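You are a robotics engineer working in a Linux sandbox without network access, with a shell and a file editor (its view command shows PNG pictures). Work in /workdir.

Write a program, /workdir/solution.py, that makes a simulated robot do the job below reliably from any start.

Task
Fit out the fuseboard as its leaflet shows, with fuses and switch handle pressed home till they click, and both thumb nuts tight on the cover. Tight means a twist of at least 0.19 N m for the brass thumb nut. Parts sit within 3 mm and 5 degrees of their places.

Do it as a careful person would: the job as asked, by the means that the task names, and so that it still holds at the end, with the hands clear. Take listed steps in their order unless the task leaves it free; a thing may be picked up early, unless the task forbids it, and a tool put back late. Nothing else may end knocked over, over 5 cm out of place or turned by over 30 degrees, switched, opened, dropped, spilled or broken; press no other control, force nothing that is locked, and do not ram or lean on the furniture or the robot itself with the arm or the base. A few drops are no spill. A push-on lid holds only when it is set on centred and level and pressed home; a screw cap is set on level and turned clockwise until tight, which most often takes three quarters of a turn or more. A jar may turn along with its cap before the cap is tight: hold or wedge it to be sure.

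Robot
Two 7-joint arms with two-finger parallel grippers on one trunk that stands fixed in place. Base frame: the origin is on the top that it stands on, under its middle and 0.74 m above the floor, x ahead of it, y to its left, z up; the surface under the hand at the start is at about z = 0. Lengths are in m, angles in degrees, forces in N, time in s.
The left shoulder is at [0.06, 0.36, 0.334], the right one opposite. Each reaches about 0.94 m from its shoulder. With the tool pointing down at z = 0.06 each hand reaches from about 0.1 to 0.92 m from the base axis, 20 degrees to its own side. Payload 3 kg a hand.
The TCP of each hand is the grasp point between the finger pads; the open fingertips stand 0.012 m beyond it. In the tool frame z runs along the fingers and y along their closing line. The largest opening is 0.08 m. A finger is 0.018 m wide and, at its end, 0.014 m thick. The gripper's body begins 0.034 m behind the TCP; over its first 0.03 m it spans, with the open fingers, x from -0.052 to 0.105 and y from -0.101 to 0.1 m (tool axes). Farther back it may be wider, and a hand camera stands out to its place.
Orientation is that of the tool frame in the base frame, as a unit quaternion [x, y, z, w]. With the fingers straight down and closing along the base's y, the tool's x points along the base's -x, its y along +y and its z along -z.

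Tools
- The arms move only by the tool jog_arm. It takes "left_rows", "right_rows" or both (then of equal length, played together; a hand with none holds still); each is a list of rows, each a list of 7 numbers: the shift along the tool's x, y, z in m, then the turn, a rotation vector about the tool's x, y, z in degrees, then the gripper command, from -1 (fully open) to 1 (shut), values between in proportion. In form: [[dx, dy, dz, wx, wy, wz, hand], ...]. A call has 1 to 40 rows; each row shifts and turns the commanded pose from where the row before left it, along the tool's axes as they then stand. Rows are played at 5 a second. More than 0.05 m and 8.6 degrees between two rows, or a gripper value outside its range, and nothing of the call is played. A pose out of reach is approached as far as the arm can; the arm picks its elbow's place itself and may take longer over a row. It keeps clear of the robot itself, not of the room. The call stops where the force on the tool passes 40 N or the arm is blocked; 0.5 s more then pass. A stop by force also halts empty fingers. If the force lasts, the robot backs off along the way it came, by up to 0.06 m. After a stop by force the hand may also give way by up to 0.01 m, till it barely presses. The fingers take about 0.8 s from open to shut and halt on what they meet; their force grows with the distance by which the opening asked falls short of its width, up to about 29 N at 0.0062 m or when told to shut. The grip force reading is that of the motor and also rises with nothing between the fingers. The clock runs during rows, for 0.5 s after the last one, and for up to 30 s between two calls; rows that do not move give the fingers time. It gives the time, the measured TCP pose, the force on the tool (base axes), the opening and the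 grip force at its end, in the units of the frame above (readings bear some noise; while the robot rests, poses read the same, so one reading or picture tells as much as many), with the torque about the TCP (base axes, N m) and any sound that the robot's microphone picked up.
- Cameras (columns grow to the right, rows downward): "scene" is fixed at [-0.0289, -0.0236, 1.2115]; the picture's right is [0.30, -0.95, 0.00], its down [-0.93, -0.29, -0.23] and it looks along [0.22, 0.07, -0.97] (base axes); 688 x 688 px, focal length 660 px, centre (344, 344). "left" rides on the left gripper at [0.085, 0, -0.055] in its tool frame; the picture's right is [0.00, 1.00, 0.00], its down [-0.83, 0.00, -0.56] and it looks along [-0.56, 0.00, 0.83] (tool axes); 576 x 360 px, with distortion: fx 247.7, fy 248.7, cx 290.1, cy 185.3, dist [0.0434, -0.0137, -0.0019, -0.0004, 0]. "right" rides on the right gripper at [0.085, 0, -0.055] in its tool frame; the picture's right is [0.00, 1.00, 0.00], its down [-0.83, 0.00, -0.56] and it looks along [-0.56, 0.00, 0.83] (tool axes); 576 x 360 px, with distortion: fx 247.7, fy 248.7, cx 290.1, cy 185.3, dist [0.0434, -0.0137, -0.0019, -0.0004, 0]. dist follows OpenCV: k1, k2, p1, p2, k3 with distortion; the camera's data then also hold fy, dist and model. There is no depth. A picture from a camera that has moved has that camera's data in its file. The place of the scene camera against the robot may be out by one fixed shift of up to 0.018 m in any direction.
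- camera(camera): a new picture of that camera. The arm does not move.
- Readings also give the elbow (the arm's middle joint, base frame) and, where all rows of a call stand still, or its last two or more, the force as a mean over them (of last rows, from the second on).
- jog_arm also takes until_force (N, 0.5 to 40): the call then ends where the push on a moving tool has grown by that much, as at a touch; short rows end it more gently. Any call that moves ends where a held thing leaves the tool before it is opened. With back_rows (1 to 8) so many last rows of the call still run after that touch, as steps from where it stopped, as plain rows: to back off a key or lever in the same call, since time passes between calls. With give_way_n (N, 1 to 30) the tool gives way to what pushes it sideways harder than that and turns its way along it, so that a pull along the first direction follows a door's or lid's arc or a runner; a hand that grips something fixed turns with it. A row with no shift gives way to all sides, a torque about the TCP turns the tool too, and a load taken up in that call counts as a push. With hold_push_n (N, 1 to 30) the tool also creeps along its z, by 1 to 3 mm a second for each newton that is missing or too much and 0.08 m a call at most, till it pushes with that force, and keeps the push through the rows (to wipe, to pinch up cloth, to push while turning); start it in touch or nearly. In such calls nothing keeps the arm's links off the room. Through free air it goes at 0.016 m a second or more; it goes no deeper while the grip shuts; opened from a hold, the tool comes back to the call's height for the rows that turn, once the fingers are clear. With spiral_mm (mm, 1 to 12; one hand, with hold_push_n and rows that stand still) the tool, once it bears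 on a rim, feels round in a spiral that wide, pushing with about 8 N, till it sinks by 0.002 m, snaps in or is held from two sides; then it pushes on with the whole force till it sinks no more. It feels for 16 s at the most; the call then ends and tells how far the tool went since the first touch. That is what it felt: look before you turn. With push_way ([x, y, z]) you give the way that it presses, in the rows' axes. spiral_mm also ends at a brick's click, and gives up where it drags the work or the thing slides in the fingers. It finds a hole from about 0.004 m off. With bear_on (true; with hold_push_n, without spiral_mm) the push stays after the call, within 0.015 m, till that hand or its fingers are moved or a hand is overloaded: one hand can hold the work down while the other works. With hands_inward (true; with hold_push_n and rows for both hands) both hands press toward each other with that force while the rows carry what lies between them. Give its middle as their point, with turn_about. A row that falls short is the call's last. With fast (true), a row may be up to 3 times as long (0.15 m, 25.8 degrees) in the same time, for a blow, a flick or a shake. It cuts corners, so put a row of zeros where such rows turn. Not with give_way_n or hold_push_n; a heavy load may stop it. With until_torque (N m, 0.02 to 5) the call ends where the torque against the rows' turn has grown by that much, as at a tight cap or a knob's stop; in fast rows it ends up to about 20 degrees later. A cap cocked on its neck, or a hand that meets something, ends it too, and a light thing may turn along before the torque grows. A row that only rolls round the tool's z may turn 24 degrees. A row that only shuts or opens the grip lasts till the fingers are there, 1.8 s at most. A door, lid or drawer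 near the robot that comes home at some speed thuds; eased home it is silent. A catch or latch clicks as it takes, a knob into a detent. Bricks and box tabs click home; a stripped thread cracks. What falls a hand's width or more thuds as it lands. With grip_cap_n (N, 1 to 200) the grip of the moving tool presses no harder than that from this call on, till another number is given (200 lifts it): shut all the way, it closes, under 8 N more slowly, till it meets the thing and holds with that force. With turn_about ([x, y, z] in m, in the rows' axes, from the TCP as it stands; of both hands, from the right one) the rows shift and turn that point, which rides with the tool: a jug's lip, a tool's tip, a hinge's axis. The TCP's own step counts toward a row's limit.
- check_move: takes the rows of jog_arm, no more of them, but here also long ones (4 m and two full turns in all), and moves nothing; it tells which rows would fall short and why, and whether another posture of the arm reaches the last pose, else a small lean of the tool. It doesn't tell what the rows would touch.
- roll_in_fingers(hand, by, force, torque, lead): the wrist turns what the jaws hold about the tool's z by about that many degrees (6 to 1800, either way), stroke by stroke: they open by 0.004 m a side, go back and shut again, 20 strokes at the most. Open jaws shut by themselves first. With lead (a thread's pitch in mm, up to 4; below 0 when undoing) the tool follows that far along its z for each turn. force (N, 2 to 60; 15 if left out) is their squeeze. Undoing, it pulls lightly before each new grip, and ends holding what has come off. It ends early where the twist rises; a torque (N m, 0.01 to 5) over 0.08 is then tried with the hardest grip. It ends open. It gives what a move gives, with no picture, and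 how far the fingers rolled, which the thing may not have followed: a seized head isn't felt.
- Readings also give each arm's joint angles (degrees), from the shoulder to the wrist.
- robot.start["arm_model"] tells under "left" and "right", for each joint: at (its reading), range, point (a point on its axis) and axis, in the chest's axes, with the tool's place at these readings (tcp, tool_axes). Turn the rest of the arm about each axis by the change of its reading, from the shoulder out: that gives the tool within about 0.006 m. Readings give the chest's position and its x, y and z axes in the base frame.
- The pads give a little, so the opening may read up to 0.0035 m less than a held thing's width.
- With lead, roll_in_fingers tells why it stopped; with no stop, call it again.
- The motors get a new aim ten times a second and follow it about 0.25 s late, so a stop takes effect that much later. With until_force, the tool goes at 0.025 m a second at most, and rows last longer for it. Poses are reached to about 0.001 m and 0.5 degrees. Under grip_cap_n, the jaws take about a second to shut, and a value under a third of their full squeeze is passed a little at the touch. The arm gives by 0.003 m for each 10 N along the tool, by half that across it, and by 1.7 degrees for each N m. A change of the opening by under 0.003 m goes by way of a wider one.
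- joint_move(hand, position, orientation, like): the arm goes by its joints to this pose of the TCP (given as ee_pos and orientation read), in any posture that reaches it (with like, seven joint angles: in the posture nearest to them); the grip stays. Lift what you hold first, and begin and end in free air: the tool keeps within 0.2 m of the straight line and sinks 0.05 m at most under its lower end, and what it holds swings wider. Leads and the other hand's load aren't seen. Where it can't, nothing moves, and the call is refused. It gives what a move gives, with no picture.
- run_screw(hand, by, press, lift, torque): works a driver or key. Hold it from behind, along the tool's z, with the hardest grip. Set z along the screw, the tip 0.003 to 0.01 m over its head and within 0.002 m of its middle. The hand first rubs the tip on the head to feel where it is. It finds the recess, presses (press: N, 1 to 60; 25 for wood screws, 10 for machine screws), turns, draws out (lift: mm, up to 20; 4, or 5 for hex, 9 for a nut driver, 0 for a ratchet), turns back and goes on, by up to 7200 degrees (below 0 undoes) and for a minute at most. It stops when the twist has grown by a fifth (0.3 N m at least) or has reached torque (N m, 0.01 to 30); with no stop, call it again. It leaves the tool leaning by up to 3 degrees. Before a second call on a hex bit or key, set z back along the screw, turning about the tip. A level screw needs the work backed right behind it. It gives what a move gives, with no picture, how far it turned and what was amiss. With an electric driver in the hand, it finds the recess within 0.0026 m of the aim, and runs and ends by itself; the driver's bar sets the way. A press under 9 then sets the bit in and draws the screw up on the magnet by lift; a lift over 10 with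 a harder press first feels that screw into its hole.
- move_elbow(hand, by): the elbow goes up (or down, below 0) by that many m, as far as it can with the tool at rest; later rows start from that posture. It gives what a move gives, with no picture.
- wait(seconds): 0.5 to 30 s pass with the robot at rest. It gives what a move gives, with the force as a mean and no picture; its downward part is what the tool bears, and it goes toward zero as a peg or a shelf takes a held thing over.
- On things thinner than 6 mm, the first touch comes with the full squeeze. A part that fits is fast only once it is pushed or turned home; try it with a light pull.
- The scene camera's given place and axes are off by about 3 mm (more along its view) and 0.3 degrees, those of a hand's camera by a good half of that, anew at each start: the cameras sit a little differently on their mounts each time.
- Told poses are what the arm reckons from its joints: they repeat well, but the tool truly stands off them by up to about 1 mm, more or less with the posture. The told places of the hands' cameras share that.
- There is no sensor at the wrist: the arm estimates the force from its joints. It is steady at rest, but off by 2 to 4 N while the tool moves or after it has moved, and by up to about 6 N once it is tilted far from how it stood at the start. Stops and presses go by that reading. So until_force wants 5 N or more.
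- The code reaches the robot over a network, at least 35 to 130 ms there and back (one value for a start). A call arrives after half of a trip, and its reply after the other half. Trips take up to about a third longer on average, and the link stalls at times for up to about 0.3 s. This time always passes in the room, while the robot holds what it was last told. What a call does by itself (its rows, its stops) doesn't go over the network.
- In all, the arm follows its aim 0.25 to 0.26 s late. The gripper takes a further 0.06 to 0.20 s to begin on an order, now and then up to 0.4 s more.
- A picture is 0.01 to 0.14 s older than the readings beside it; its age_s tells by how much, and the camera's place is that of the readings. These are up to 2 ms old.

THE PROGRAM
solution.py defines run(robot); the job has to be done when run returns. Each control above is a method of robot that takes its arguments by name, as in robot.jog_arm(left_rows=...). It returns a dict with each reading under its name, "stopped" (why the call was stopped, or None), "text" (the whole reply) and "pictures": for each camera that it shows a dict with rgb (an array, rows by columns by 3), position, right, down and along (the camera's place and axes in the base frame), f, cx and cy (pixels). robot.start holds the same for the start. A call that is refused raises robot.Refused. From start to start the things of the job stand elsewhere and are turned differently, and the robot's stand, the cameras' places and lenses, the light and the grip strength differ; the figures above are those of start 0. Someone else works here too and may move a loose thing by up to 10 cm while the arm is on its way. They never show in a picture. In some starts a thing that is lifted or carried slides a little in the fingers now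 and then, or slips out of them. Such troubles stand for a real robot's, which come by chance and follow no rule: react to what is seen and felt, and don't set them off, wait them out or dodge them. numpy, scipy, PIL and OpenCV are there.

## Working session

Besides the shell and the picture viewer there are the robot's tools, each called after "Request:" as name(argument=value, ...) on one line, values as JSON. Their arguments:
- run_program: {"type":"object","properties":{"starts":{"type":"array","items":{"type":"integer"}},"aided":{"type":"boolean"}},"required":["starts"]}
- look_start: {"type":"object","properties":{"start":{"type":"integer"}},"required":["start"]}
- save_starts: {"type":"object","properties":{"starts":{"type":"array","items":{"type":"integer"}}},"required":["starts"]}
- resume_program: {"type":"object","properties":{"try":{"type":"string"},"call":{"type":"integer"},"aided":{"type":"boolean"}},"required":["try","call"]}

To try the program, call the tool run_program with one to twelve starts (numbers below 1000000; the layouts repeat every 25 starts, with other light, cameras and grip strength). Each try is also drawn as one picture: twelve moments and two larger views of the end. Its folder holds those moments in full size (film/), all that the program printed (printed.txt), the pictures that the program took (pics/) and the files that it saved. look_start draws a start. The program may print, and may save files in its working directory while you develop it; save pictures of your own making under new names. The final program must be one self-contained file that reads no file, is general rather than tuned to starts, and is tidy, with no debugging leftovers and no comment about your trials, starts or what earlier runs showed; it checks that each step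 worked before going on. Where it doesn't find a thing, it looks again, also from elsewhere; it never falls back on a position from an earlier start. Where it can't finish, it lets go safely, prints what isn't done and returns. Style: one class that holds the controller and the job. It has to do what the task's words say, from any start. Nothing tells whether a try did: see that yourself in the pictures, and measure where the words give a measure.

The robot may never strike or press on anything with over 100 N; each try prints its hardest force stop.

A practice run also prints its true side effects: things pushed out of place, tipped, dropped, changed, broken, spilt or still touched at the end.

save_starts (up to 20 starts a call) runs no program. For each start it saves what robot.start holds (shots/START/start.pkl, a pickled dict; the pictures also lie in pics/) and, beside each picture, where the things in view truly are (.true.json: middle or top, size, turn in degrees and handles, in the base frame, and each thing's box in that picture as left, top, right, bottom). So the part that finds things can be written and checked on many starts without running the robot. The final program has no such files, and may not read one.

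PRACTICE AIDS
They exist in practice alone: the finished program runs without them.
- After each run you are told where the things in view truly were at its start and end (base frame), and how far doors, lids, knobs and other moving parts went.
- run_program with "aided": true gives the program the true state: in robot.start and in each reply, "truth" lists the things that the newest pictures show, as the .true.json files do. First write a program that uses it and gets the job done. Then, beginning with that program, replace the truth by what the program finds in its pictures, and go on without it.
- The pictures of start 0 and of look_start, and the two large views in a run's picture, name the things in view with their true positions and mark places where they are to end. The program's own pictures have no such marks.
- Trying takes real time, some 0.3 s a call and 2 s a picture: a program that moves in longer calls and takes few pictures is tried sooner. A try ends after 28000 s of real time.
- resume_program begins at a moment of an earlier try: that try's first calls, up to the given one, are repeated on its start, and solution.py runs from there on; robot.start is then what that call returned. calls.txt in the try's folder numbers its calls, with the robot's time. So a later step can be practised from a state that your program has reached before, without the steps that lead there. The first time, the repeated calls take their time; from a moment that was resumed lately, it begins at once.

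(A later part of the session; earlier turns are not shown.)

```bash
cd /workdir && awk 'length>120 {print FILENAME": "NR": "$0}' src/*.py; sed -n 1,420p solution.py
```

```text
src/d_find.py: 897:     alike = shading(view, project(view, points).reshape(len(likely), len(thing.surface.points), 2, 2)) @ thing.surface.shading
"""Fits out the fuseboard: shields, fuse carriers, switch handle, cover and thumb nuts.

The hand cameras find every thing by fitting its known shape to the edges in their pictures. Grasps and
paths are planned against boxes that stand for the things and the robot. Each part is measured in the
fingers, against the board in the same picture, just before it is seated.
Lengths are in metres, except in the tables of shapes, which are in millimetres.
"""
from itertools import product
from types import SimpleNamespace

import cv2
import numpy as np
from scipy.spatial import ConvexHull
from scipy.spatial.transform import Rotation

MM = 0.001
HANDS = ("left", "right")


# ---------------------------------------------------------------- frames

def frame(rotation=np.eye(3), position=(0, 0, 0)):
    """A 4 x 4 pose, or a stack of them."""
    shape = np.broadcast_shapes(np.shape(rotation)[:-2], np.shape(position)[:-1])
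    pose = np.zeros(shape + (4, 4))
    pose[..., :3, :3], pose[..., :3, 3], pose[..., 3, 3] = rotation, position, 1
    return pose


def shift(x=0.0, y=0.0, z=0.0):
    return frame(position=np.stack(np.broadcast_arrays(x, y, z), -1))


def turn(axis, degrees):
    vector = np.radians(degrees)[..., None] * np.eye(3)["xyz".index(axis)]
    return frame(Rotation.from_rotvec(vector).as_matrix())


def twist(six):
    """The pose for a shift and a rotation vector."""
    return frame(Rotation.from_rotvec(six[..., 3:]).as_matrix(), six[..., :3])


def inverse(pose):
    back = np.swapaxes(pose[..., :3, :3], -1, -2)
    return frame(back, -(back @ pose[..., :3, 3:])[..., 0])


def apply(pose, points):
    return points @ np.swapaxes(pose[..., :3, :3], -1, -2) + pose[..., None, :3, 3]


def unit(vectors):
    return vectors / np.maximum(np.linalg.norm(vectors, axis=-1, keepdims=True), 1e-12)


def apart(a, b):
    return np.linalg.norm(a[..., :3, 3] - b[..., :3, 3], axis=-1)


def angle(a, b):
    trace = (a[..., :3, :3] * b[..., :3, :3]).sum((-1, -2))
    return np.degrees(np.arccos(np.clip((trace - 1) / 2, -1, 1)))


def lean(pose):
    """How far the pose's z axis is from upright, in degrees."""
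    return np.degrees(np.arccos(np.clip(pose[..., 2, 2], -1, 1)))


def heading(pose):
    return np.degrees(np.arctan2(pose[..., 1, 0], pose[..., 0, 0]))


def pointing_down(position, yaw, pitch=0.0):
    """A tool pose; a positive pitch raises the camera's side of the hand."""
    return frame(position=position) @ turn("z", yaw) @ turn("y", 180.0 + np.asarray(pitch))


def between(a, b, fractions):
    """Poses on the straight way from one pose to another."""
    swing = Rotation.from_matrix(b[:3, :3] @ a[:3, :3].T).as_rotvec() * fractions[:, None]
    return frame(Rotation.from_rotvec(swing).as_matrix() @ a[:3, :3], a[:3, 3] + fractions[:, None] * (b - a)[:3, 3])


def raised(pose, height):
    return shift(z=height) @ pose


def jog_rows(poses, step, command):
    """Rows that lead through the poses in straight lines, and the pose at which they end.

    The robot takes rows to 0.1 mm, so each row makes up for what the rounding of the others has left over.
    """
    rows, reached = [], poses[0]
    for a, b in zip(poses, poses[1:]):
        count = int(max(apart(a, b) / step, angle(a, b) / 8)) + 1
        for pose in between(a, b, np.arange(1, count + 1) / count):
            move = inverse(reached) @ pose
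            offset, swing = move[:3, 3].round(4), Rotation.from_matrix(move[:3, :3]).as_rotvec(degrees=True).round(1)
            rows.append([*offset.tolist(), *swing.tolist(), command])
            reached = reached @ twist(np.append(offset, np.radians(swing)))
    return rows, reached


# ---------------------------------------------------------------- collision boxes

def box(x, y, z, radius=0.0, pose=np.eye(4)):
    """A box over three ranges in mm, grown by a radius: its pose (4 rows) and its sizes (last row)."""
    ranges = np.array([x, y, z], float) * MM
    sizes = np.append(abs(ranges[:, 1] - ranges[:, 0]) / 2, radius * MM)
    return np.vstack([pose @ shift(*ranges.mean(1)), sizes])


def capsule(start, end, radius):
    along = unit(end - start)
    across = unit(np.cross(along, [0.31, 0.59, 0.17]))
    pose = frame(np.column_stack([across, np.cross(along, across), along]), start)
    return box((0, 0), (0, 0), (0, np.linalg.norm(end - start) / MM), radius, pose)


def moved(pose, boxes):
    """The boxes carried by a pose, or by each of a stack of poses."""
    poses = pose[..., None, :, :] @ boxes[..., :4, :]
    return np.concatenate([poses, np.broadcast_to(boxes[..., 4:, :], poses.shape[:-2] + (1, 4))], -2)


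def grown(boxes, by):
    """The boxes with a larger radius, or a smaller one as far as they have any."""
    boxes = boxes.copy()
    boxes[..., 4, 3] = np.maximum(boxes[..., 4, 3] + by, 0)
    return boxes


def box_gaps(a, b):
    """A tight lower bound on the distance within each pair of boxes, from their separating axes."""
    between = inverse(a[:, :4]) @ b[:, :4]
    axes, offset, size_a, size_b = between[:, :3, :3], between[:, :3, 3], a[:, 4, :3], b[:, 4, :3]
    span = abs(axes)
    faces_a = abs(offset) - size_a - np.einsum("nij,nj->ni", span, size_b)
    faces_b = abs(np.einsum("nij,ni->nj", axes, offset)) - size_b - np.einsum("nij,ni->nj", span, size_a)
    one, two = [1, 2, 0], [2, 0, 1]
    edges = (abs(offset[:, two, None] * axes[:, one] - offset[:, one, None] * axes[:, two])
             - size_a[:, one, None] * span[:, two] - size_a[:, two, None] * span[:, one]
             - size_b[:, None, one] * span[:, :, two] - size_b[:, None, two] * span[:, :, one])
    sine = np.sqrt(np.maximum(1 - axes ** 2, 1e-9))
    gaps = np.where(sine > 0.05, edges / sine, -1).max((1, 2))
    for faces in (faces_a, faces_b):
        gaps = np.maximum(gaps, np.linalg.norm(np.maximum(faces, 0), axis=1) + np.minimum(faces.max(1), 0))
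    return gaps - a[:, 4, 3] - b[:, 4, 3]


def clearance(movers, obstacles, enough=0.03):
    """For each set of boxes in a stack, its least distance from the obstacles, capped at enough."""
    flat = movers.reshape(-1, 5, 4)
    outside = abs(apply(inverse(obstacles[:, :4]), flat[:, :3, 3])) - obstacles[:, None, 4, :3]
    rough = np.linalg.norm(np.maximum(outside, 0), axis=2) - obstacles[:, 4, 3:]
    fixed, moving = np.nonzero(rough < np.linalg.norm(flat[:, 4, :3], axis=1) + flat[:, 4, 3] + enough)
    least = np.full(len(flat), float(enough))
    np.minimum.at(least, moving, box_gaps(flat[moving], obstacles[fixed]))
    return least.reshape(movers.shape[:-2]).min(-1)


CAMERA_MOUNT = shift(0.085, 0, -0.055) @ turn("y", -34.17) @ turn("z", 90.0)
NOTHING = np.zeros((0, 5, 4))
TABLE = np.array([box((-2000, 2000), (-2000, 2000), (-500, 0))])
MAST = np.array([box((0, 0), (0, 0), (-50, 40), 53), box((-120, 78), (-29, 29), (84, 108)),
                 capsule(np.array([0, 0, 0.1]), np.array([-0.21, 0, 1.0]), 20)])


def aim_camera(point, distance, yaw, pitch):
    """The tool pose whose camera looks at a point; at a pitch of 34 degrees it looks straight down."""
    pose = pointing_down((0, 0, 0), yaw, pitch)
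    return shift(*(point - (pose @ CAMERA_MOUNT @ shift(z=distance))[:3, 3])) @ pose


def hand_boxes(opening):
    """The hand in the tool frame; the first two boxes are the fingertips."""
    inner = opening / MM / 2
    tips = [box((-9, 9), (side * inner, side * (inner + 14)), (-6, 12)) for side in (1, -1)]
    fingers = [box((-10.5, 10.5), (side * inner, side * (inner + 27)), (-34, -6)) for side in (1, -1)]
    return np.array(tips + fingers + [
        box((-17, 17), (-96, 96), (-60, -39), 5), box((-22, 22), (-93, 93), (-100, -55), 9),
        box((-52, -27), (-16, 16), (-90, -44)), box((20, 90), (-8, 8), (-105, -62)),
        box((-14, 14), (-13, 13), (-26, 0), pose=CAMERA_MOUNT),
        box((0, 0), (0, 0), (-250, -140), 48), box((-45, 30), (-62, 62), (-130, -125), 20)])


# ---------------------------------------------------------------- arm kinematics

REST_POSTURE = np.radians([0, -25, 0, 140, 0, 65, -45])
# The robot refuses to come nearer than this to an arm's base, and about half as near to the other arm.
KEEP_OFF = 0.03


def arm_chain(model, chest):
    """The joints of an arm, and capsules for its links with the joint that carries each."""
    point, axis = np.array(model["point"]) + chest, unit(np.array(model["axis"]))
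    skew = np.cross(np.eye(3), axis[:, None])
    forearm = axis[4] * np.sign(axis[4] @ (point[4] - point[3]))
    foot = point[0] * [1, 1, 0]
    links = [(0, capsule(foot, point[0], 60)),
             (0, capsule(point[1] - 0.07 * axis[1], point[1] + 0.07 * axis[1], 62)),
             (1, capsule(point[1], point[2], 62)),
             (2, capsule(point[3] - 0.06 * axis[3], point[3] + 0.06 * axis[3], 62)),
             (4, capsule(point[4] - 0.36 * forearm, point[4] - 0.2 * forearm, 60)),
             (4, capsule(point[4] - 0.2 * forearm + 0.04 * axis[5], point[4] + 0.075 * axis[5], 48)),
             (4, capsule(point[4] - 0.005 * axis[5], point[4] + 0.075 * axis[5], 52))]
    base = [box((0, 0), (0, 0), (-50, 100), 72, shift(*foot)),
            box((-140, -20), (-80, 80), (0, 20), 14, shift(*foot)), box((-70, 0), (0, 0), (0, 45), 70, shift(*foot))]
    return SimpleNamespace(
        point=point, axis=axis, skew=skew, at=np.radians(model["at"]), limits=np.radians(model["range"]),
        tool=frame(Rotation.from_matrix(np.transpose(model["tool_axes"])).as_matrix(), model["tcp"] + chest),
        carriers=[joint for joint, _ in links], links=np.array([link for _, link in links]), base=np.array(base))


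def joint_motions(arm, postures):
    """How each link has moved from where the arm's model has it."""
    change = (postures - arm.at)[..., None, None]
    rotation = np.eye(3) + np.sin(change) * arm.skew + (1 - np.cos(change)) * (arm.skew @ arm.skew)
    motions = frame(rotation, arm.point - (rotation @ arm.point[..., None])[..., 0])
    for joint in range(1, 7):
        motions[:, joint] = motions[:, joint - 1] @ motions[:, joint]
    return motions


def tool_poses(arm, postures):
    return joint_motions(arm, postures)[:, 6] @ arm.tool


def link_boxes(arm, postures):
    return moved(joint_motions(arm, postures)[:, arm.carriers], arm.links[:, None])[:, :, 0]


def solve_postures(arm, targets, seeds, rounds=30):
    """Damped least squares from each seed to its target; gives the postures and which of them got there."""
    postures = seeds.copy()
    for _ in range(rounds):
        motions = joint_motions(arm, postures)
        tools = motions[:, 6] @ arm.tool
        points = apply(motions, arm.point[:, None])[:, :, 0]
        axes = (motions[..., :3, :3] @ arm.axis[..., None])[..., 0]
        swing = targets[..., :3, :3] @ tools[:, :3, :3].transpose(0, 2, 1)
        sine = (swing - swing.transpose(0, 2, 1))[:, [2, 0, 1], [1, 2, 0]]
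        error = np.hstack([targets[..., :3, 3] - tools[:, :3, 3],
                           0.3 * unit(sine) * np.radians(angle(targets, tools))[:, None]])
        size = np.linalg.norm(error, axis=1)
        rates = np.concatenate([np.cross(axes, tools[:, None, :3, 3] - points), 0.3 * axes], 2)
        room = np.minimum(postures - arm.limits[:, 0], arm.limits[:, 1] - postures)
        weighted = rates * np.clip(room / 0.3, 0.02, 1)[..., None]
        damping = (2e-6 + 0.05 * size ** 2)[:, None, None] * np.eye(6)
        step = (weighted @ np.linalg.solve(rates.transpose(0, 2, 1) @ weighted + damping, error[..., None]))[..., 0]
        step /= np.maximum(1, abs(step).max(1, keepdims=True) / 0.5)
        postures = np.clip(postures + step, arm.limits[:, 0] + 0.035, arm.limits[:, 1] - 0.035)
    return postures, size < 0.0005


def seed_postures(arm, target):
    """Postures that face the target, with the elbow and the wrist swung various ways."""
    offset = target[:3, 3] - arm.point[0]
    facing = np.arctan2(offset[1], offset[0]) * arm.axis[0, 2]
    seeds = np.radians([[-swing, 5, swing, 150, roll, 30, -45] for swing in (0, -40, 40, -80, 80)
                        for roll in ((0, -130, 130) if abs(swing) < 50 else (0,))])
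    seeds[:, 0] += facing
    spins = np.radians(np.arange(-195, 110, 30))
    spun = np.repeat(seeds[:, None], len(spins), 1)
    spun[..., 6] = spins
    misfit = angle(tool_poses(arm, spun.reshape(-1, 7)), target).reshape(len(seeds), -1)
    return spun[np.arange(len(seeds)), misfit.argmin(1)]


def awkwardness(arm, postures):
    """Grows away from the rest posture, near a joint's end and near a straight wrist."""
    room = np.minimum(postures - arm.limits[:, 0], arm.limits[:, 1] - postures)
    return ((postures - REST_POSTURE) ** 2 @ [0.02, 0.1, 0.3, 0.02, 0.25, 0.05, 0.05]
            + (np.maximum(1 - room / 0.2, 0) ** 2).sum(-1) * 2 + 3 * np.exp(-(postures[..., 5] / 0.25) ** 2))


def own_clearance(arm, postures, hand):
    """How far the hand and the wrist stay from the rest of their own arm, and from the room kept round its base."""
    links = link_boxes(arm, postures)
    outer = np.concatenate([moved(tool_poses(arm, postures), hand), links[:, 5:]], 1)
    pairs = np.array(list(product(range(4, outer.shape[1]), (1, 2))) + [(5, 4), (5, 5), (8, 4), (8, 5)])
    gaps = box_gaps(outer[:, pairs[:, 0]].reshape(-1, 5, 4), links[:, pairs[:, 1]].reshape(-1, 5, 4))
    fixed = np.concatenate([grown(arm.base, KEEP_OFF), grown(arm.links[:1], KEEP_OFF / 2)])
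    return np.minimum(gaps.reshape(len(postures), -1).min(1) + 5 * MM, clearance(outer, fixed))


# ---------------------------------------------------------------- shapes

def rim(half_x, half_y, corner, z, at=(0, 0)):
    """A level rectangle with rounded corners, or a circle, as a ring of points."""
    steps = 1 if corner == 0 else 3 if corner < 3 else 7
    arcs = np.radians(np.arange(4)[:, None] * 90 + np.linspace(0, 90, steps))
    centres = np.array([[1, 1], [-1, 1], [-1, -1], [1, -1]]) * [half_x - corner, half_y - corner] + at
    points = (centres[:, None] + corner * np.stack([np.cos(arcs), np.sin(arcs)], -1)).reshape(-1, 2)
    return np.column_stack([points, np.full(len(points), z)]) * MM


def solid(half_x, half_y, z, at=(0, 0), corner=0.0, bevel=(0.0, 0.0), painted=True, clear=False, pose=np.eye(4)):
    """An upright block or cylinder, bevelled below and above; painted if it has the thing's own colour."""
    rings = [rim(half_x - inset * size, half_y - inset * size, max(corner - inset * size, 0.1 * (corner > 0)),
                 end + inward * rise * size, at)
             for end, inward, size in zip(z, (1, -1), bevel) for inset, rise in ((0, 1), (0.29, 0.29), (1, 0))]
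    bounds = box((at[0] - half_x, at[0] + half_x), (at[1] - half_y, at[1] + half_y), z, pose=pose)
    return SimpleNamespace(points=apply(pose, np.unique(np.vstack(rings).round(8), axis=0)), box=bounds,
                           painted=painted, clear=clear)


def grips_on(block, turns, boxes, spare):
    """The ways to pinch a block: a frame whose y is the closing line, half sizes in mm, and what juts out there."""
    for turned in turns:
        pose, half = block[:4] @ turned, block[4, abs(turned[:3, :3]).argmax(0)]
        local = moved(inverse(pose), boxes)
        reach = abs(local[:, 1, 3]) + (abs(local[:, 1, :3]) * local[:, 4, :3]).sum(1)
        jutting = (reach > half[1] + 0.2 * MM) & (abs(boxes - block).max((1, 2)) > 0)
        yield SimpleNamespace(pose=pose, half=half / MM, jutting=jutting, spare=spare)


def make_shape(solids, marks=(), step=2.5, rests=(np.eye(4),), tilts=(), spin=180, spare_grips=(), walls=()):
    """Points along the edges of the solids and round the marks (holes, labels) on their level faces.

    rests are the ways it can lie on a table; let go of at one of the tilts, it tips over onto one of those.
    spin is the turn that brings it onto itself when upright.
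    It is held by the sides of its first solid; spare_grips are blocks and turns that serve only to shift it.
    Where it is hollow, walls are the boxes that the fingers have to keep clear of.
    """
    edges = []
    for owner, part in enumerate(solids):
        hull = ConvexHull(part.points)
        for face, corner in product(range(len(hull.simplices)), range(3)):
            other = hull.neighbors[face, corner]
            normals = hull.equations[[face, other], :3]
            if other > face and normals[0] @ normals[1] < 0.9995:
                ends = part.points[np.delete(hull.simplices[face], corner)]
                edges.append((ends, normals, normals.sum(0), owner, part.painted, False))
    for ring, facing in marks:
        for ends in zip(ring, np.roll(ring, 1, 0)):
            edges.append((np.array(ends), [[0, 0, facing]] * 2, ring.mean(0) - np.mean(ends, 0), -1, True, True))
    samples = []
    for (start, end), *rest in edges:
        length = np.linalg.norm(end - start) / MM
        count = max(1, round(length / step)) * (length > 0.8)
        samples += [(start + (end - start) * (k + 0.5) / count, unit(end - start), length / count * MM, *rest)
                    for k in range(count)]
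    points, tangents, lengths, normals, outward, owners, painted, marked = map(np.array, zip(*samples))
    corners, boxes = np.vstack([part.points for part in solids]), np.array([part.box for part in solids])
    walls = np.array([boxes[0], *walls]) if walls else boxes
    grips = list(grips_on(boxes[0], SIDES if spin else turn("z", np.arange(0.0, 360, 15)), walls, False))
    grips += [grip for block, turns in spare_grips for grip in grips_on(block, turns, walls, True)]
    rests, tilts = ([shift(z=-apply(way, corners)[:, 2].min()) @ way for way in ways] for ways in (rests, tilts))
    return SimpleNamespace(
        points=points, tangents=tangents, lengths=lengths, normals=normals, outward=outward, owners=owners,
        painted=painted, marked=marked, sharp=marked | ((normals[:, 0] * normals[:, 1]).sum(1) < 0.6),
        boxes=boxes, coloured=np.array([part.painted for part in solids]), corners=corners, spin=spin, grips=grips,
        clear=np.array([part.clear for part in solids]), walls=walls,
        centre=(corners.min(0) + corners.max(0)) / 2, size=np.ptp(corners, axis=0), rests=rests, tilts=tilts)


WAYS = np.arange(6) * 32.0 - 110
DOTS = np.array([(x - 9.5, -48.1, 59.55) for x in WAYS])
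STUDS = (-140.0, 80.0)
ON_SIDE, ON_END, UPSIDE_DOWN = turn("y", 90.0), turn("x", 90.0), turn("y", 180.0)
SIDES, TOP_AND_FOOT = turn("z", np.arange(0.0, 360, 90)), turn("x", np.array([90.0, -90.0]))
COVER_ENDS = [box((side * 120.2, side * 122.2), (-30.5, 30.5), (0, 50)) for side in (1, -1)]
COVER_SIDES = [box((-122.2, 122.2), (side * 28.5, side * 30.5), (0, 50)) for side in (1, -1)]
SHAPES = {
    "shield": make_shape(
        [solid(13.55, 26.1, (0, 16), corner=2.1)],
        [(rim(7.1, 4.8, 0, z, (0, y)), facing) for y in (-14, 14) for z, facing in ((16, 1), (0, -1))],
        rests=[np.eye(4), ON_SIDE, ON_END], spare_grips=[(box((-13.5, 13.5), (-26, 26), (0, 16)), TOP_AND_FOOT)]),
    "carrier": make_shape(
        [solid(8.9, 20.35, (20, 38.8), corner=1.8, bevel=(0, 1.3)),
         solid(11.55, 22, (11, 20), corner=1.8, bevel=(1.7, 1.7))]
        + [solid(3.5, 1.2, (0, 11), (0, y), painted=False) for y in (-14, 14)],
        rests=[np.eye(4), turn("y", 97.0), turn("x", 95.0), UPSIDE_DOWN],
        spare_grips=[(box((-11.55, 11.55), (-22, 22), (11, 20)), SIDES),
                     (box((-8.9, 8.9), (-20, 20), (11, 38.8)), TOP_AND_FOOT)]),
    "handle": make_shape(
        [solid(14.2, 8, (0, 23.1), corner=1.0, bevel=(0, 2.0))], [(rim(5.3, 4.15, 0, 0), -1)],
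        rests=[np.eye(4), ON_SIDE, ON_END, UPSIDE_DOWN],
        spare_grips=[(box((-14, 14), (-8, 8), (0, 23.1)), TOP_AND_FOOT)]),
    "nut": make_shape(
        [solid(12.4, 12.4, (4, 14), corner=12.4), solid(7, 7, (0, 4), corner=7)],
        [(rim(3.3, 3.3, 3.3, z), facing) for z, facing in ((14, 1), (0, -1))],
        rests=[np.eye(4), ON_SIDE, UPSIDE_DOWN], tilts=[turn("y", 40.0), turn("y", 105.0)], spin=0,
        spare_grips=[(box((-12.4, 12.4), (-12.4, 12.4), (4, 14)), turn("z", np.arange(7.5, 360, 15)))]),
    "cover": make_shape(
        [solid(29, 5.8, (50, 65), corner=1.5), solid(122.2, 30.5, (0, 50), painted=False, clear=True)], step=5,
        rests=turn("x", np.array([0.0, 90, 149, 180])),
        walls=COVER_ENDS + COVER_SIDES + [box((-122.2, 122.2), (-30.5, 30.5), (48, 50))],
        spare_grips=[(end, SIDES[1::2]) for end in COVER_ENDS] + [(box((-20, 20), (-30.5, 30.5), (0, 50)), SIDES[::2])]
        + [(box((-20, 20), (side * 20.5, side * 30.5), (0, 50)), TOP_AND_FOOT) for side in (1, -1)]),
    "board": make_shape(
        [solid(180, 75, (0, 23), bevel=(0, 3)), solid(165, 52.6, (23, 58.5), (0, -2.4), bevel=(0, 4.5)),
         solid(21.3, 25.5, (58.5, 71), (130.2, 0.7)), solid(4, 3, (71, 80.8), (130, 0))]
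        + [solid(r, r, z, (x, 0), corner=r) for x in STUDS for r, z in ((5.7, (58.5, 106.4)), (3, (106.4, 119)))]
        + [solid(6.43, 4.18, (58.5, 70.8), (x, y)) for x in WAYS for y in (-14, 14)],
        [(rim(96.15, 10.1, 0, 59.55, (-30, -43.5)), 1), (rim(23.2, 5.75, 0, 59.55, (130.1, -42)), 1)]
        + [(rim(4.4, 4.4, 4.4, z, (x, y)), 1) for x, y, z in DOTS], step=4),
    "rest": make_shape([solid(125, 30, (0, 8))] + [solid(125, half, (8, 19), (0, y))
                                                   for half, y in ((6.2, -23.8), (10.4, 0), (6.2, 23.8))], step=6),
    "leaflet": make_shape([solid(210, 2, (0, 297), (0, 2), pose=shift(y=-0.0965) @ turn("x", -27.0)),
                           solid(210, 2, (0, 271), (0, -2), pose=shift(y=0.0965) @ turn("x", 12.5)),
                           solid(209, 66, (0, 70), (0, 12)), solid(209, 38, (70, 150), (0, 22))], step=10)}

# Large things seen from above, as patches: paint, height, x range, y range, weight.
PATCHES = {
    "board": [("brown", 58, (-160, 160), (-30, 48), 1), ("white", 59, (-124, 64), (-51, -36), 1),
              ("white", 59, (110, 150), (-46, -38), 0.3), ("white", 59, (-160, 160), (-28, 48), -0.7),
              ("brown", 23, (-180, 180), (-75, 75), 2), ("brown", 23, (-215, 215), (-110, 110), -2)],
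    "cover": [("smoky", 50, (-120, 120), (-28, 28), 3), ("smoky", 50, (-145, 145), (-55, 55), -3),
              ("brown", 65, (-28, 28), (-5, 5), 0.8), ("brown", 65, (-120, 120), (-28, 28), -0.8)],
    "rest": [("wood", 19, (-122, 122), (-29, 29), 1.5), ("wood", 19, (-122, 122), (-7, 7), 0.8),
             ("wood", 19, (-122, 122), (-17, -11), -0.4), ("wood", 19, (-122, 122), (11, 17), -0.4),
             ("table", 0, (-160, 160), (-70, 70), 2), ("table", 0, (-125, 125), (-30, 30), -1)],
    "leaflet": [("paper", 10, (-205, 205), (-96, -86), 0.7), ("paper", 75, (-205, 205), (-65, -50), 0.7),
                ("brown", 135, (-110, 205), (-36, -20), 1), ("table", 0, (-205, 205), (-125, -101), 1)]
    + [("table", 0, xs, (-100, -60), 0.4) for xs in ((-250, -215), (215, 250))]}
```

```bash
cd /workdir && sed -n 885,905p src/d_find.py
```

```text
(no output)
```

```bash
cd /workdir && sed -n 420,830p solution.py
```

```text
# Hue and its half width in degrees, saturation and brightness, all with the table as neutral grey of 1.
PAINTS = {
    "red": (1, 9, (0.42, 2), (0.4, 9)), "orange": (18, 8, (0.52, 2), (0.55, 9)),
    "yellow": (44, 9, (0.48, 2), (0.55, 9)), "brass": (42, 16, (0.3, 2), (0.3, 9)),
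    "green": (137, 35, (0.22, 2), (0.25, 9)), "blue": (220, 30, (0.28, 2), (0.3, 9)),
    "white": (0, 360, (-1, 0.22), (1.25, 9)), "brown": (12, 18, (0.12, 0.62), (0.1, 0.8)),
    "smoky": (36, 16, (0.12, 0.38), (0.5, 1.25)), "wood": (30, 7, (0.32, 0.6), (0.9, 9)),
    "paper": (25, 35, (0.055, 0.25), (0.7, 9)), "table": (0, 360, (-1, 0.07), (0.5, 9))}
LEVELS = {"board": (23, 58.5, 71), "rest": (8, 19), "cover": (50,)}
COVER_MATCH, FAINT_MATCH, GOOD_MATCH, SURE_MATCH = 0.12, 0.24, 0.42, 0.58
LEAST_SWEEP = {"board": 1.2, "cover": 1.1, "rest": 1.9, "leaflet": 2.4}


# ---------------------------------------------------------------- pictures

def make_view(picture, tool, mount, screens):
    """A picture made ready for measuring; screens are the robot's boxes.

    The mount keeps what is known of its camera: the shifts of its told place from the tool's, the error of
    its seat on the hand, and the colour in which it shows the table.
    """
    axes = Rotation.from_matrix(np.column_stack([picture["right"], picture["down"], picture["along"]]))
    mount.shifts.append(picture["position"] - (tool @ CAMERA_MOUNT)[:3, 3])
    told = frame(axes.as_matrix(), picture["position"] - np.median(mount.shifts, axis=0))
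    lens = np.array([[picture["f"], 0, picture["cx"] - 0.5], [0, picture["fy"], picture["cy"] - 0.5], [0, 0, 1]])
    view = SimpleNamespace(told=told, tool=told @ inverse(CAMERA_MOUNT), mount=mount, screens=screens, lens=lens,
                           bend=np.array(picture["dist"], float), extent=np.array(picture["rgb"].shape[1::-1]) - 1)
    image = cv2.GaussianBlur(picture["rgb"].astype(np.float32), (0, 0), 0.6) + 1
    grid = np.mgrid[4:view.extent[0]:8, 4:view.extent[1]:8].reshape(2, -1).T
    floor = on_level(view, grid, 0.0)
    greys = sample(image, grid[(floor[:, 0] > 0) & (floor[:, 0] < 0.6) & in_sight(view, floor)])
    greys = greys[np.ptp(greys, axis=1) < 0.25 * greys.max(1, initial=0)]
    if len(greys) > 150:
        mount.table = np.median(greys[:, 1]) * np.median(greys / greys[:, 1:2], axis=0)
    view.image = image / mount.table.astype(np.float32)
    view.hsv = cv2.cvtColor(cv2.GaussianBlur(view.image, (0, 0), 0.7), cv2.COLOR_RGB2HSV)
    view.glare, view.paints = image[..., :2].min(2) > 240, {}
    return view


def paint_map(view, paint):
    """How well each pixel has this paint, from 0 to 1."""
    if paint not in view.paints:
        hue, width, saturations, values = PAINTS[paint]
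        h, s, v = cv2.split(view.hsv)
        if paint == "white":
            window = 2 * int(0.04 * view.lens[0, 0] / max(view.told[2, 3], 0.1)) + 1
            v = v / np.maximum(cv2.medianBlur(np.uint8(np.minimum(v, 2.5) * 100), window) / 100, 0.85)
        margins = [(width - abs((h - hue + 180) % 360 - 180)) / 5, (v / values[0] - 1) * 4, (1 - v / values[1]) * 4]
        margins += [side * (s - bound) / min(0.12, abs(bound) / 2) for side, bound in zip((1, -1), saturations)]
        match = np.clip(np.min(margins, axis=0) + 0.5, 0, 1).astype(np.float32)
        if paint == "brass":
            reach = int(0.03 * view.lens[0, 0] / max(view.told[2, 3], 0.15))
            match = np.maximum(match, view.glare * cv2.dilate(cv2.erode(match, None), np.ones((reach, reach))))
        view.paints[paint] = match
    return view.paints[paint]


def sample(image, pixels):
    flat = pixels.reshape(-1, 2).astype(np.float32)
    rows = np.resize(flat, (len(flat) // 256 + 1, 256, 2))
    values = cv2.remap(image, rows, None, cv2.INTER_LINEAR, borderMode=cv2.BORDER_REPLICATE)
    return values.reshape((-1,) + image.shape[2:])[:len(flat)].reshape(pixels.shape[:-1] + image.shape[2:])


def camera_pose(view):
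    return view.told @ view.mount.error


def project(view, points):
    camera = camera_pose(view)
    local = (points - camera[:3, 3]) @ camera[:3, :3]
    x, y = np.clip(local[..., :2] / np.maximum(local[..., 2:], 1e-6), -1.4, 1.4).T
    k1, k2, p1, p2, k3 = view.bend
    square = x * x + y * y
    scale = 1 + square * (k1 + square * (k2 + square * k3)) + 2 * (p1 * y + p2 * x)
    return np.stack([x * scale + p2 * square, y * scale + p1 * square]).T * np.diag(view.lens)[:2] + view.lens[:2, 2]


def on_level(view, pixels, height):
    """Where the pixels' rays come down to this height."""
    flat = cv2.undistortPoints(np.array(pixels, float).reshape(-1, 1, 2), view.lens, view.bend)[:, 0]
    camera = camera_pose(view)
    rays = np.column_stack([flat, np.ones(len(flat))]) @ camera[:3, :3].T
    return camera[:3, 3] + rays * ((height - camera[2, 3]) / np.minimum(rays[:, 2:], -0.02))


def crossings(eye, points, boxes):
    """For each box and point: where the line from the eye (0) to the point (1) enters it; infinite if nowhere."""
    back = inverse(boxes[:, :4])
    start = apply(back, eye[None])
    way = apply(back, points) - start
    way[abs(way) < 1e-9] = 1e-9
    half = (boxes[:, 4, :3] + 0.8 * boxes[:, 4, 3:] - 0.2 * MM)[:, None] * np.sign(way)
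    near, far = ((-half - start) / way).max(2), ((half - start) / way).min(2)
    return np.where((near < far) & (near > 0), near, np.inf)


def in_sight(view, points, screens=NOTHING):
    """Which points are in the picture and neither behind the robot nor behind the screens."""
    pixels = project(view, points)
    seen = ((pixels > 3) & (pixels < view.extent - 3)).all(1)
    if seen.any():
        eye, boxes = camera_pose(view)[:3, 3], np.concatenate([view.screens, screens])
        middle = points[seen].mean(0)
        spread = np.linalg.norm(points[seen] - middle, axis=1).max()
        along = np.clip((boxes[:, :3, 3] - eye) @ (middle - eye) / np.sum((middle - eye) ** 2), 0, 1)
        aside = np.linalg.norm(boxes[:, :3, 3] - eye - along[:, None] * (middle - eye), axis=1)
        boxes = boxes[aside < spread + np.linalg.norm(boxes[:, 4, :3], axis=1) + 1.4 * boxes[:, 4, 3]]
        seen[seen] = (crossings(eye, points[seen], boxes) > 1).all(0)
    return seen


def outline(view, shape, pose, screens, tops_only=False):
    """The shape's edges that should show in the picture, and which of them bound its paint."""
    eye = apply(inverse(pose), camera_pose(view)[None, :3, 3])[0]
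    facing = np.einsum("nij,nj->ni", shape.normals, eye - shape.points) > 0
    upward = facing & (shape.normals @ pose[2, :3] > 0.7)
    border, top = facing[:, 0] != facing[:, 1], upward[:, 0] != upward[:, 1]
    index = np.flatnonzero(border | top | shape.sharp & (facing[:, 0] | shape.clear[shape.owners]))
    entries = crossings(eye, shape.points[index], shape.boxes)
    entries[np.arange(len(shape.boxes))[:, None] == shape.owners[index]] = np.inf
    free = (entries[~shape.clear] > 1).all(0)
    index, alone = index[free], np.isinf(entries[shape.coloured][:, free]).all(0)
    points = apply(pose, shape.points[index])
    seen = in_sight(view, points, screens)
    share = shape.lengths[index][seen].sum() / shape.lengths[index].sum()
    index, points, alone = index[seen], points[seen], alone[seen]
    steps = np.stack([0 * points, shape.tangents[index], unit(shape.outward[index])]) @ pose[:3, :3].T * 0.1 * MM
    if tops_only:
        top = top[index] & (points[:, 2] > apply(pose, shape.corners)[:, 2].max() - 8 * MM)
        steps[2, top, 2] = 0
    pixels, along, outward = project(view, points + steps)
    normals = unit((along - pixels)[:, ::-1] * [1, -1])
    normals *= np.where(((outward - pixels) * normals).sum(1, keepdims=True) < 0, -1, 1)
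    bounds = shape.painted[index] & (shape.marked[index] | (top if tops_only else border[index] & alone))
    return SimpleNamespace(
        points=points, pixels=pixels, normals=normals, share=share, bounds=bounds,
        lengths=shape.lengths[index] * np.linalg.norm(along - pixels, axis=1) / (0.1 * MM),
        crisp=(border | shape.sharp)[index])


def nearest_edges(view, edges, reach):
    """How far along its normal each edge really lies, in pixels, and how plainly it shows there (0 to 1)."""
    steps = np.arange(-reach - 1, reach + 1.01, 0.5)
    sideways = np.array([-1, 0, 1])[:, None, None] * edges.normals[:, ::-1] * [1, -1]
    strip = sample(view.image, (edges.pixels + sideways)[:, :, None] + steps[:, None] * edges.normals[:, None])
    profile = strip.mean(0)
    across = np.linalg.norm(profile[:, 2:] - profile[:, :-2], axis=2)
    along = np.linalg.norm(strip[2] - strip[0], axis=2)[:, 2:-2] / 2
    before, peak, after = across[:, :-2], across[:, 1:-1], across[:, 2:]
    plain = np.maximum(peak - along, 0) * (peak >= before) * (peak > after)
    best = (np.sqrt(plain) * np.exp(-(steps[2:-2] / reach) ** 2)).argmax(1)
    before, peak, after, plain = (a[np.arange(len(best)), best] for a in (before, peak, after, plain))
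    offset = steps[best + 2] + np.clip(0.25 * (before - after) / np.minimum(before - 2 * peak + after, -1e-6), -1, 1)
    return offset, plain ** 2 / (plain ** 2 + 0.06 ** 2)


def fit_together(views, bodies, reaches, mount_slack=1e-6, axes=np.eye(3)):
    """Moves bodies onto the pictures' edges, and with mount_slack the cameras on their mounts too.

    A body is a shape, its pose, its slack and the boxes that may hide it. A slack says how far it may be
    off: three shifts in mm and three turns in degrees, along the given axes. Gives the bodies' new poses.
    """
    shapes, poses, slacks, screens = map(list, zip(*bodies))
    mounts = list({id(view.mount): view.mount for view in views}.values())
    prior = (np.array(slacks + [np.ones(6) * mount_slack] * len(mounts)) * np.repeat([MM, np.radians(1)], 3)).ravel()
    total = np.zeros(len(prior))
    for reach in reaches:
        pivots = [frame(axes, apply(pose, shape.centre[None])[0]) for shape, pose in zip(shapes, poses)]
        rates, errors, weights = [], [], []
        for view, k in product(views, range(len(bodies))):
            edges = outline(view, shapes[k], poses[k], screens[k])
            offset, plain = nearest_edges(view, edges, reach)
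            camera = camera_pose(view)
            local = apply(inverse(camera), edges.points)
            pull = np.column_stack([edges.normals, -(edges.normals * local[:, :2]).sum(1) / local[:, 2]])
            pull *= view.lens[0, 0] / local[:, 2:]
            own = pull @ camera[:3, :3].T @ axes
            rate = np.zeros((len(pull), len(prior) // 6, 6))
            rate[:, k] = np.hstack([own, np.cross(apply(inverse(pivots[k]), edges.points), own)])
            rate[:, len(bodies) + [mount is view.mount for mount in mounts].index(True)] = -np.hstack(
                [pull, np.cross(local, pull)])
            rates.append(rate.reshape(-1, len(prior)) * prior)
            errors.append(offset)
            weights.append(plain * edges.lengths * np.where(edges.crisp, 0.5, 0.2))
        rates, errors, weights = np.vstack(rates), np.concatenate(errors), np.concatenate(weights)
        step = np.zeros(len(prior))
        for softness in np.array([1, 0.5, 0.3, 0.25]) * reach:
            weighted = rates.T * weights / (1 + ((errors - rates @ step) / softness) ** 2) ** 2
            step = np.linalg.solve(weighted @ rates + np.eye(len(prior)), weighted @ errors - total)
        total += step
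        changes = [twist(change) for change in (step * prior).reshape(-1, 6)]
        poses = [pivot @ change @ inverse(pivot) @ pose for pivot, change, pose in zip(pivots, changes, poses)]
        for mount, change in zip(mounts, changes[len(bodies):]):
            mount.error = mount.error @ change
    return poses


def fit_edges(views, shape, pose, slack, screens, reaches=(4, 3, 2, 2), axes=np.eye(3)):
    return fit_together(views, [(shape, pose, slack, screens)], reaches, axes=axes)[0]


def paint_match(view, edges, paint, shifts=np.zeros((1, 2))):
    """For each shift of the outline: how far the paint lies just inside it and not just outside."""
    pixels, normals, lengths = edges.pixels[edges.bounds], edges.normals[edges.bounds], edges.lengths[edges.bounds]
    if len(pixels) == 0:
        return np.zeros(len(shifts))
    gap = max(1.5, 2 * MM * view.lens[0, 0] / np.linalg.norm(edges.points.mean(0) - view.told[:3, 3]))
    inside, outside = sample(paint_map(view, paint),
                             pixels + np.array([-gap, gap])[:, None, None, None] * normals + shifts[:, None])
    return (inside - outside) @ lengths / lengths.sum()


def edge_match(view, edges):
    """How much of the outline lies on edges in the picture."""
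    offset, plain = nearest_edges(view, edges, 2)
    return plain / (1 + offset ** 4) @ edges.lengths / (edges.lengths.sum() + 1e-9)


def agreement(views, thing, pose, screens):
    """How well the pictures show the thing at this pose (0 to 1), and how much of it they show at all."""
    scores, shares = [0.0], [1e-6]
    for view in views:
        edges = outline(view, thing.shape, pose, screens, thing.paint == "white")
        if edges.share > 0.2:
            score = edge_match(view, edges)
            if thing.paint:
                score = np.sqrt(score * max(paint_match(view, edges, thing.paint)[0], 0))
            scores.append(score)
            shares.append(edges.share ** 2)
    return np.average(scores, weights=shares), sum(shares)


def sweep(views, kind):
    """The pose on the table at which a large thing's patches best match all pictures, seen from above."""
    cell, origin = 5 * MM, np.array([-0.1, -0.9])
    grid = np.mgrid[0:200, 0:360].transpose(1, 2, 0) * cell + origin
    maps = {}
    for paint, height in {patch[:2] for patch in PATCHES[kind]}:
        points = np.column_stack([grid.reshape(-1, 2), np.full(grid.size // 2, height * MM)])
        total, count = np.zeros(len(points)), np.zeros(len(points))
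        for view in views:
            seen = in_sight(view, points)
            total[seen] += sample(paint_map(view, paint), project(view, points[seen]))
            count += seen
        maps[paint, height] = (total / np.maximum(count, 1)).reshape(grid.shape[:2]).astype(np.float32)
    found = []
    for yaw in np.arange(0.0, 360, 4):
        local = np.mgrid[-55:56, -55:56].transpose(1, 2, 0) * cell / MM @ turn("z", yaw)[:2, :2]
        score = 0
        for paint, height, xs, ys, weight in PATCHES[kind]:
            depth = np.minimum(local - [xs[0], ys[0]], [xs[1], ys[1]] - local).min(2)
            kernel = np.clip(depth * MM / cell + 0.5, 0, 1)
            score = score + cv2.filter2D(maps[paint, height], -1, kernel * weight / kernel.sum(),
                                         borderType=cv2.BORDER_CONSTANT)
        found.append((score.max(), shift(*grid.reshape(-1, 2)[score.argmax()]) @ turn("z", yaw)))
    return max(found, key=lambda entry: entry[0])


# ---------------------------------------------------------------- finding things

def boxes_of(things):
    return np.concatenate([np.zeros((0, 5, 4))] + [moved(thing.pose, thing.shape.boxes) for thing in things])


def centre_of(thing, pose=None):
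    return apply(thing.pose if pose is None else pose, thing.shape.centre[None])[0]


def blobs(view, paint):
    """The pixels in the middle of those patches of a paint that could be a small part, or two."""
    mask = cv2.medianBlur((paint_map(view, paint) > 0.5).astype(np.uint8), 3)
    _, labels, stats, _ = cv2.connectedComponentsWithStats(mask)
    found = []
    for label in 1 + np.flatnonzero(stats[1:, cv2.CC_STAT_AREA] > 25):
        pixels = np.argwhere(labels == label)[:, ::-1]
        middle = pixels.mean(0)
        point = on_level(view, middle, 0.02)
        area = len(pixels) * (apply(inverse(camera_pose(view)), point)[0, 2] / view.lens[0, 0] / MM) ** 2
        if 120 < area < 7000 and -0.06 < point[0, 0] < 0.85 and abs(point[0, 1]) < 1:
            spreads, ways = np.linalg.eigh(np.cov(pixels.T))
            aside = np.sqrt(spreads[1]) * ways[:, 1]
            found += [middle, middle + aside, middle - aside] if area > 3000 else [middle]
    return found


def levels_under(view, pixel, thing, fixtures):
    """The heights on which a part at this pixel could stand, on the table or a large thing; none for the label."""
    levels = []
    for fixture in fixtures:
        if fixture.kind == "board" and thing.paint == "white":
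            point = apply(inverse(fixture.pose), on_level(view, pixel, DOTS[0, 2] * MM))[0]
            if abs(point[0]) < 0.16 and abs(point[1] + 0.0435) < 0.01:
                return []
        for level in LEVELS.get(fixture.kind, ()):
            point = apply(inverse(fixture.pose), on_level(view, pixel, level * MM + thing.shape.centre[2]))[0]
            if (abs(point[:2]) < fixture.shape.size[:2] / 2).all():
                levels.append(level * MM + fixture.pose[2, 3])
    point = on_level(view, pixel, thing.shape.centre[2])
    solid_things = boxes_of([fixture for fixture in fixtures if fixture.kind != "cover"])
    return levels + [0.0] * bool(in_sight(view, point, solid_things)[0])


def guesses(view, pixel, thing, levels):
    """For each way that the part can lie at this pixel, the pose whose outline suits the paint best."""
    shape, found = thing.shape, []
    for level, rest in product(levels, shape.rests):
        height = level + centre_of(thing, rest)[2]
        centre = on_level(view, pixel, height)[0]
        size = view.lens[0, 0] / np.linalg.norm(centre - view.told[:3, 3])
        shifts = np.mgrid[-4:5, -4:5].reshape(2, -1).T * size * (3.5 if thing.paint == "white" else 2.5) * MM
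        trials = []
        for yaw in np.arange(0.0, max(shape.spin, 1) if abs(rest[2, 2]) > 0.9 else 360, 18):
            turned = turn("z", yaw) @ rest
            turned = shift(*-centre_of(thing, turned)) @ turned
            edges = outline(view, shape, shift(*centre) @ turned, NOTHING, thing.paint == "white")
            scores = paint_match(view, edges, thing.paint, shifts) * min(1, edges.share / 0.7)
            trials.append((scores.max(), pixel + shifts[scores.argmax()], turned))
        score, middle, turned = max(trials, key=lambda trial: trial[0])
        found.append((score, shift(*on_level(view, middle, height)[0]) @ turned))
    return found


def settle(views, thing, pose, screens):
    """Fits a thing that lies about at this pose; gives how well the pictures agree, and the fitted pose."""
    views = [view for view in views if in_sight(view, apply(pose, thing.shape.corners[::5])).any()]
    if not views:
        return 0.0, pose
    aloft = apply(pose, thing.shape.corners)[:, 2].min() > 4 * MM
    slack = [5, 5, 3, 4, 4, 8] if aloft else [5, 5, 0.4, 0.05, 0.05, 8]
    if thing.shape.spin == 0 and abs(pose[2, 2]) > 0.9:
        slack[5] = 0.01
    pose = fit_edges(views, thing.shape, pose, slack, screens)
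    score, share = agreement(views, thing, pose, screens)
    return score * min(1, 0.5 + 0.5 * share, 0.95 + 0.02 * share) - 0.04 * (lean(pose) > 30) - 0.03 * aloft, pose


def find_parts(views, wanted, known, hunches=()):
    """Gives a pose to each wanted small part that the pictures show; a hunch is a score, a thing and a pose."""
    fixtures = [thing for thing in known if thing.kind in PATCHES]
    screens = boxes_of([thing for thing in known if thing.kind != "cover"])
    supports = np.concatenate([boxes_of(known), TABLE])
    sorts = {(thing.kind, thing.paint): thing for thing in wanted}
    taken = [centre_of(thing) for thing in known if thing.kind not in PATCHES]
    candidates = list(hunches)
    for view, paint in product(views, sorted({thing.paint for thing in wanted})):
        for pixel in blobs(view, paint):
            explained = taken + [centre_of(thing, pose) for score, thing, pose in candidates if score > 0.75]
            if any(np.linalg.norm(on_level(view, pixel, point[2]) - point) < 0.014 for point in explained):
                continue
            rough = [(score, thing, pose) for thing in sorts.values() if thing.paint == paint
                     for score, pose in guesses(view, pixel, thing, levels_under(view, pixel, thing, fixtures))]
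            rough.sort(key=lambda entry: -entry[0])
            for score, thing, pose in rough[:5]:
                if score > max(0.3, 0.6 * rough[0][0]):
                    score, pose = settle(views, thing, pose, screens)
                    gap = clearance(moved(pose, thing.shape.boxes), supports)
                    candidates.append((score - 0.2 * (gap < -7 * MM or gap > 5 * MM), thing, pose))
    for score, sort, pose in sorted(candidates, key=lambda entry: -entry[0]):
        free = [thing for thing in wanted
                if thing.pose is None and (thing.kind, thing.paint) == (sort.kind, sort.paint)]
        centre = centre_of(sort, pose)
        if free and score > GOOD_MATCH and all(np.linalg.norm(centre - point) > 0.021 for point in taken):
            thing = min(free, key=lambda thing: thing is not sort)
            thing.pose, thing.score = pose, score
            taken.append(centre)
    return candidates


def fallen_poses(views, shape, near, screens):
    """Poses in which the cover may lie, one for each of several rolls about its length.

    Swarms of poses close in on those that take in the most smoky paint and the least bare table, with the knob on
    brown paint. Pixels in which the screens hide the table count for nothing.
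    """
    rng, body, maps = np.random.default_rng(0), shape.boxes[1], []
    for view in views:
        pixels = np.mgrid[0:view.extent[1] + 1:2, 0:view.extent[0] + 1:2][::-1].reshape(2, -1).T
        bare = in_sight(view, on_level(view, pixels, 0.0), screens).reshape(view.extent[::-1] // 2 + 1)
        smoky, brown, table = (paint_map(view, paint)[::2, ::2] * bare for paint in ("smoky", "brown", "table"))
        maps.append((np.maximum(smoky, brown) - table, brown))
    faces = np.repeat(np.vstack([np.eye(3), -np.eye(3)]), [4, 24, 28] * 2, 0)
    knob = np.array([(x, 0, 57.5) for x in (-24, -12, 0, 12, 24, -36, 36)]) * MM - body[:3, 3]
    rolls, count = turn("x", np.arange(0.0, 181, 22.5))[:, None], 7200
    swarms = (shift(*rng.normal((*near[:2], 0.03), (0.1, 0.1, 0.01), (count, 3)).T)
              @ turn("z", rng.uniform(0, 360, count)) @ turn("y", rng.normal(0, 10, count)))
    swarms = swarms.reshape(len(rolls), -1, 4, 4) @ rolls
    for spread in np.geomspace(1, 0.07, 32):
        points = np.where(faces != 0, faces, rng.uniform(-1, 1, faces.shape)) * body[4, :3]
        low = apply(swarms, shape.corners - body[:3, 3])[..., 2].min(-1)
        swarms, scores = raised(swarms, np.maximum(-low, 0)), -2 * len(views) * np.maximum(low, 0)
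        for view, (tint, brown) in zip(views, maps):
            rays = apply(inverse(swarms), view.told[None, :3, 3]) - points
            areas = abs((rays * faces).sum(-1)) / np.linalg.norm(rays, axis=-1) ** 3
            scores += 0.25 * (areas * sample(tint, project(view, apply(swarms, points)) / 2)).mean(-1)
            scores += sample(brown, project(view, apply(swarms, knob)) / 2) @ ([0.06] * 5 + [-0.15] * 2)
        best = swarms[np.arange(len(rolls))[:, None], np.argsort(-scores)[:, :20]]
        scatter = rng.normal(0, spread, (120, 6)) * [0.025, 0.015, 0.015, 0.12, 0.12, 0.15]
        swarms = np.concatenate([best, best.repeat(6, 1) @ twist(scatter)], 1)
    return best[:, 0] @ inverse(body[:4])


def find_cover(views, cover, hunches, known):
    """Gives the cover the pose that the pictures bear out best, lying on the table or leaning on something."""
    shape, screens, found = cover.shape, boxes_of(known), []
    for pose in [*hunches, *fallen_poses(views, shape, cover.last, screens)]:
        for roll in (0.0, -12.0, 12.0):
            rolled = pose @ shift(*shape.centre) @ turn("x", roll) @ shift(*-shape.centre)
            fitted = fit_edges(views, shape, rolled, [5] * 6, screens, (5, 4, 3, 2, 2))
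```

```bash
cd /workdir && grep -n "alike = shading" -B12 -A10 src/d_find.py | head -60; awk 'length>120 {print FILENAME": "FNR": "length}' solution.py src/*.py
```

```text
207-    """How a held thing has slid and swung since its surface was noted, and how well that explains the picture."""
208-    swings = [0, *np.outer([2, 4, 7, 11, 16, 24], [1, -1]).ravel()]
209-    x, z, swing = np.array(list(product(range(-12, 13), range(-8, 17), swings))).T
210-    tool, slides = view.tool, shift(x * MM, 0, z * MM) @ turn("y", swing)
211-    edges = outline(view, thing.shape, tool @ thing.hold, NOTHING)
212-    pixels = project(view, apply(tool @ slides @ inverse(tool), edges.points))
213-    inner, outer = (sample(view.image, pixels + side * edges.normals) for side in (-1.5, 1.5))
214-    contrast = ((inner - outer) ** 2).sum(-1) * ((pixels > 0) & (pixels < view.extent)).all(-1)
215-    scores = np.average(contrast / (contrast + 0.15 ** 2), 1, edges.lengths * (1 + edges.bounds))
216-    scores += 0.04 * (swing == 0) + 0.04 * (abs(x) + abs(z) + abs(swing) == 0) - 0.003 * np.hypot(x, z)
217-    likely = np.argsort(-scores - (swing == 0) * (np.hypot(x, z) < 1.5))[:250]
218-    points = apply(tool @ slides[likely] @ thing.hold, thing.surface.points.reshape(-1, 3))
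219:    alike = shading(view, project(view, points).reshape(len(likely), len(thing.surface.points), 2, 2)) @ thing.surface.shading
220-    best = (scores[likely] + alike).argmax()
221-    return slides[likely[best]], alike[best]
222-
223-
224-# ---------------------------------------------------------------- grasps
225-
226-def crowding(gaps):
227-    """The cost of a hand that comes so near to something."""
228-    return np.where(gaps < 2.4 * MM, np.inf, 2 * np.maximum(1 - gaps / (8 * MM), 0) ** 2)
229-
solution.py: 897: 126
src/d_find.py: 219: 126
```

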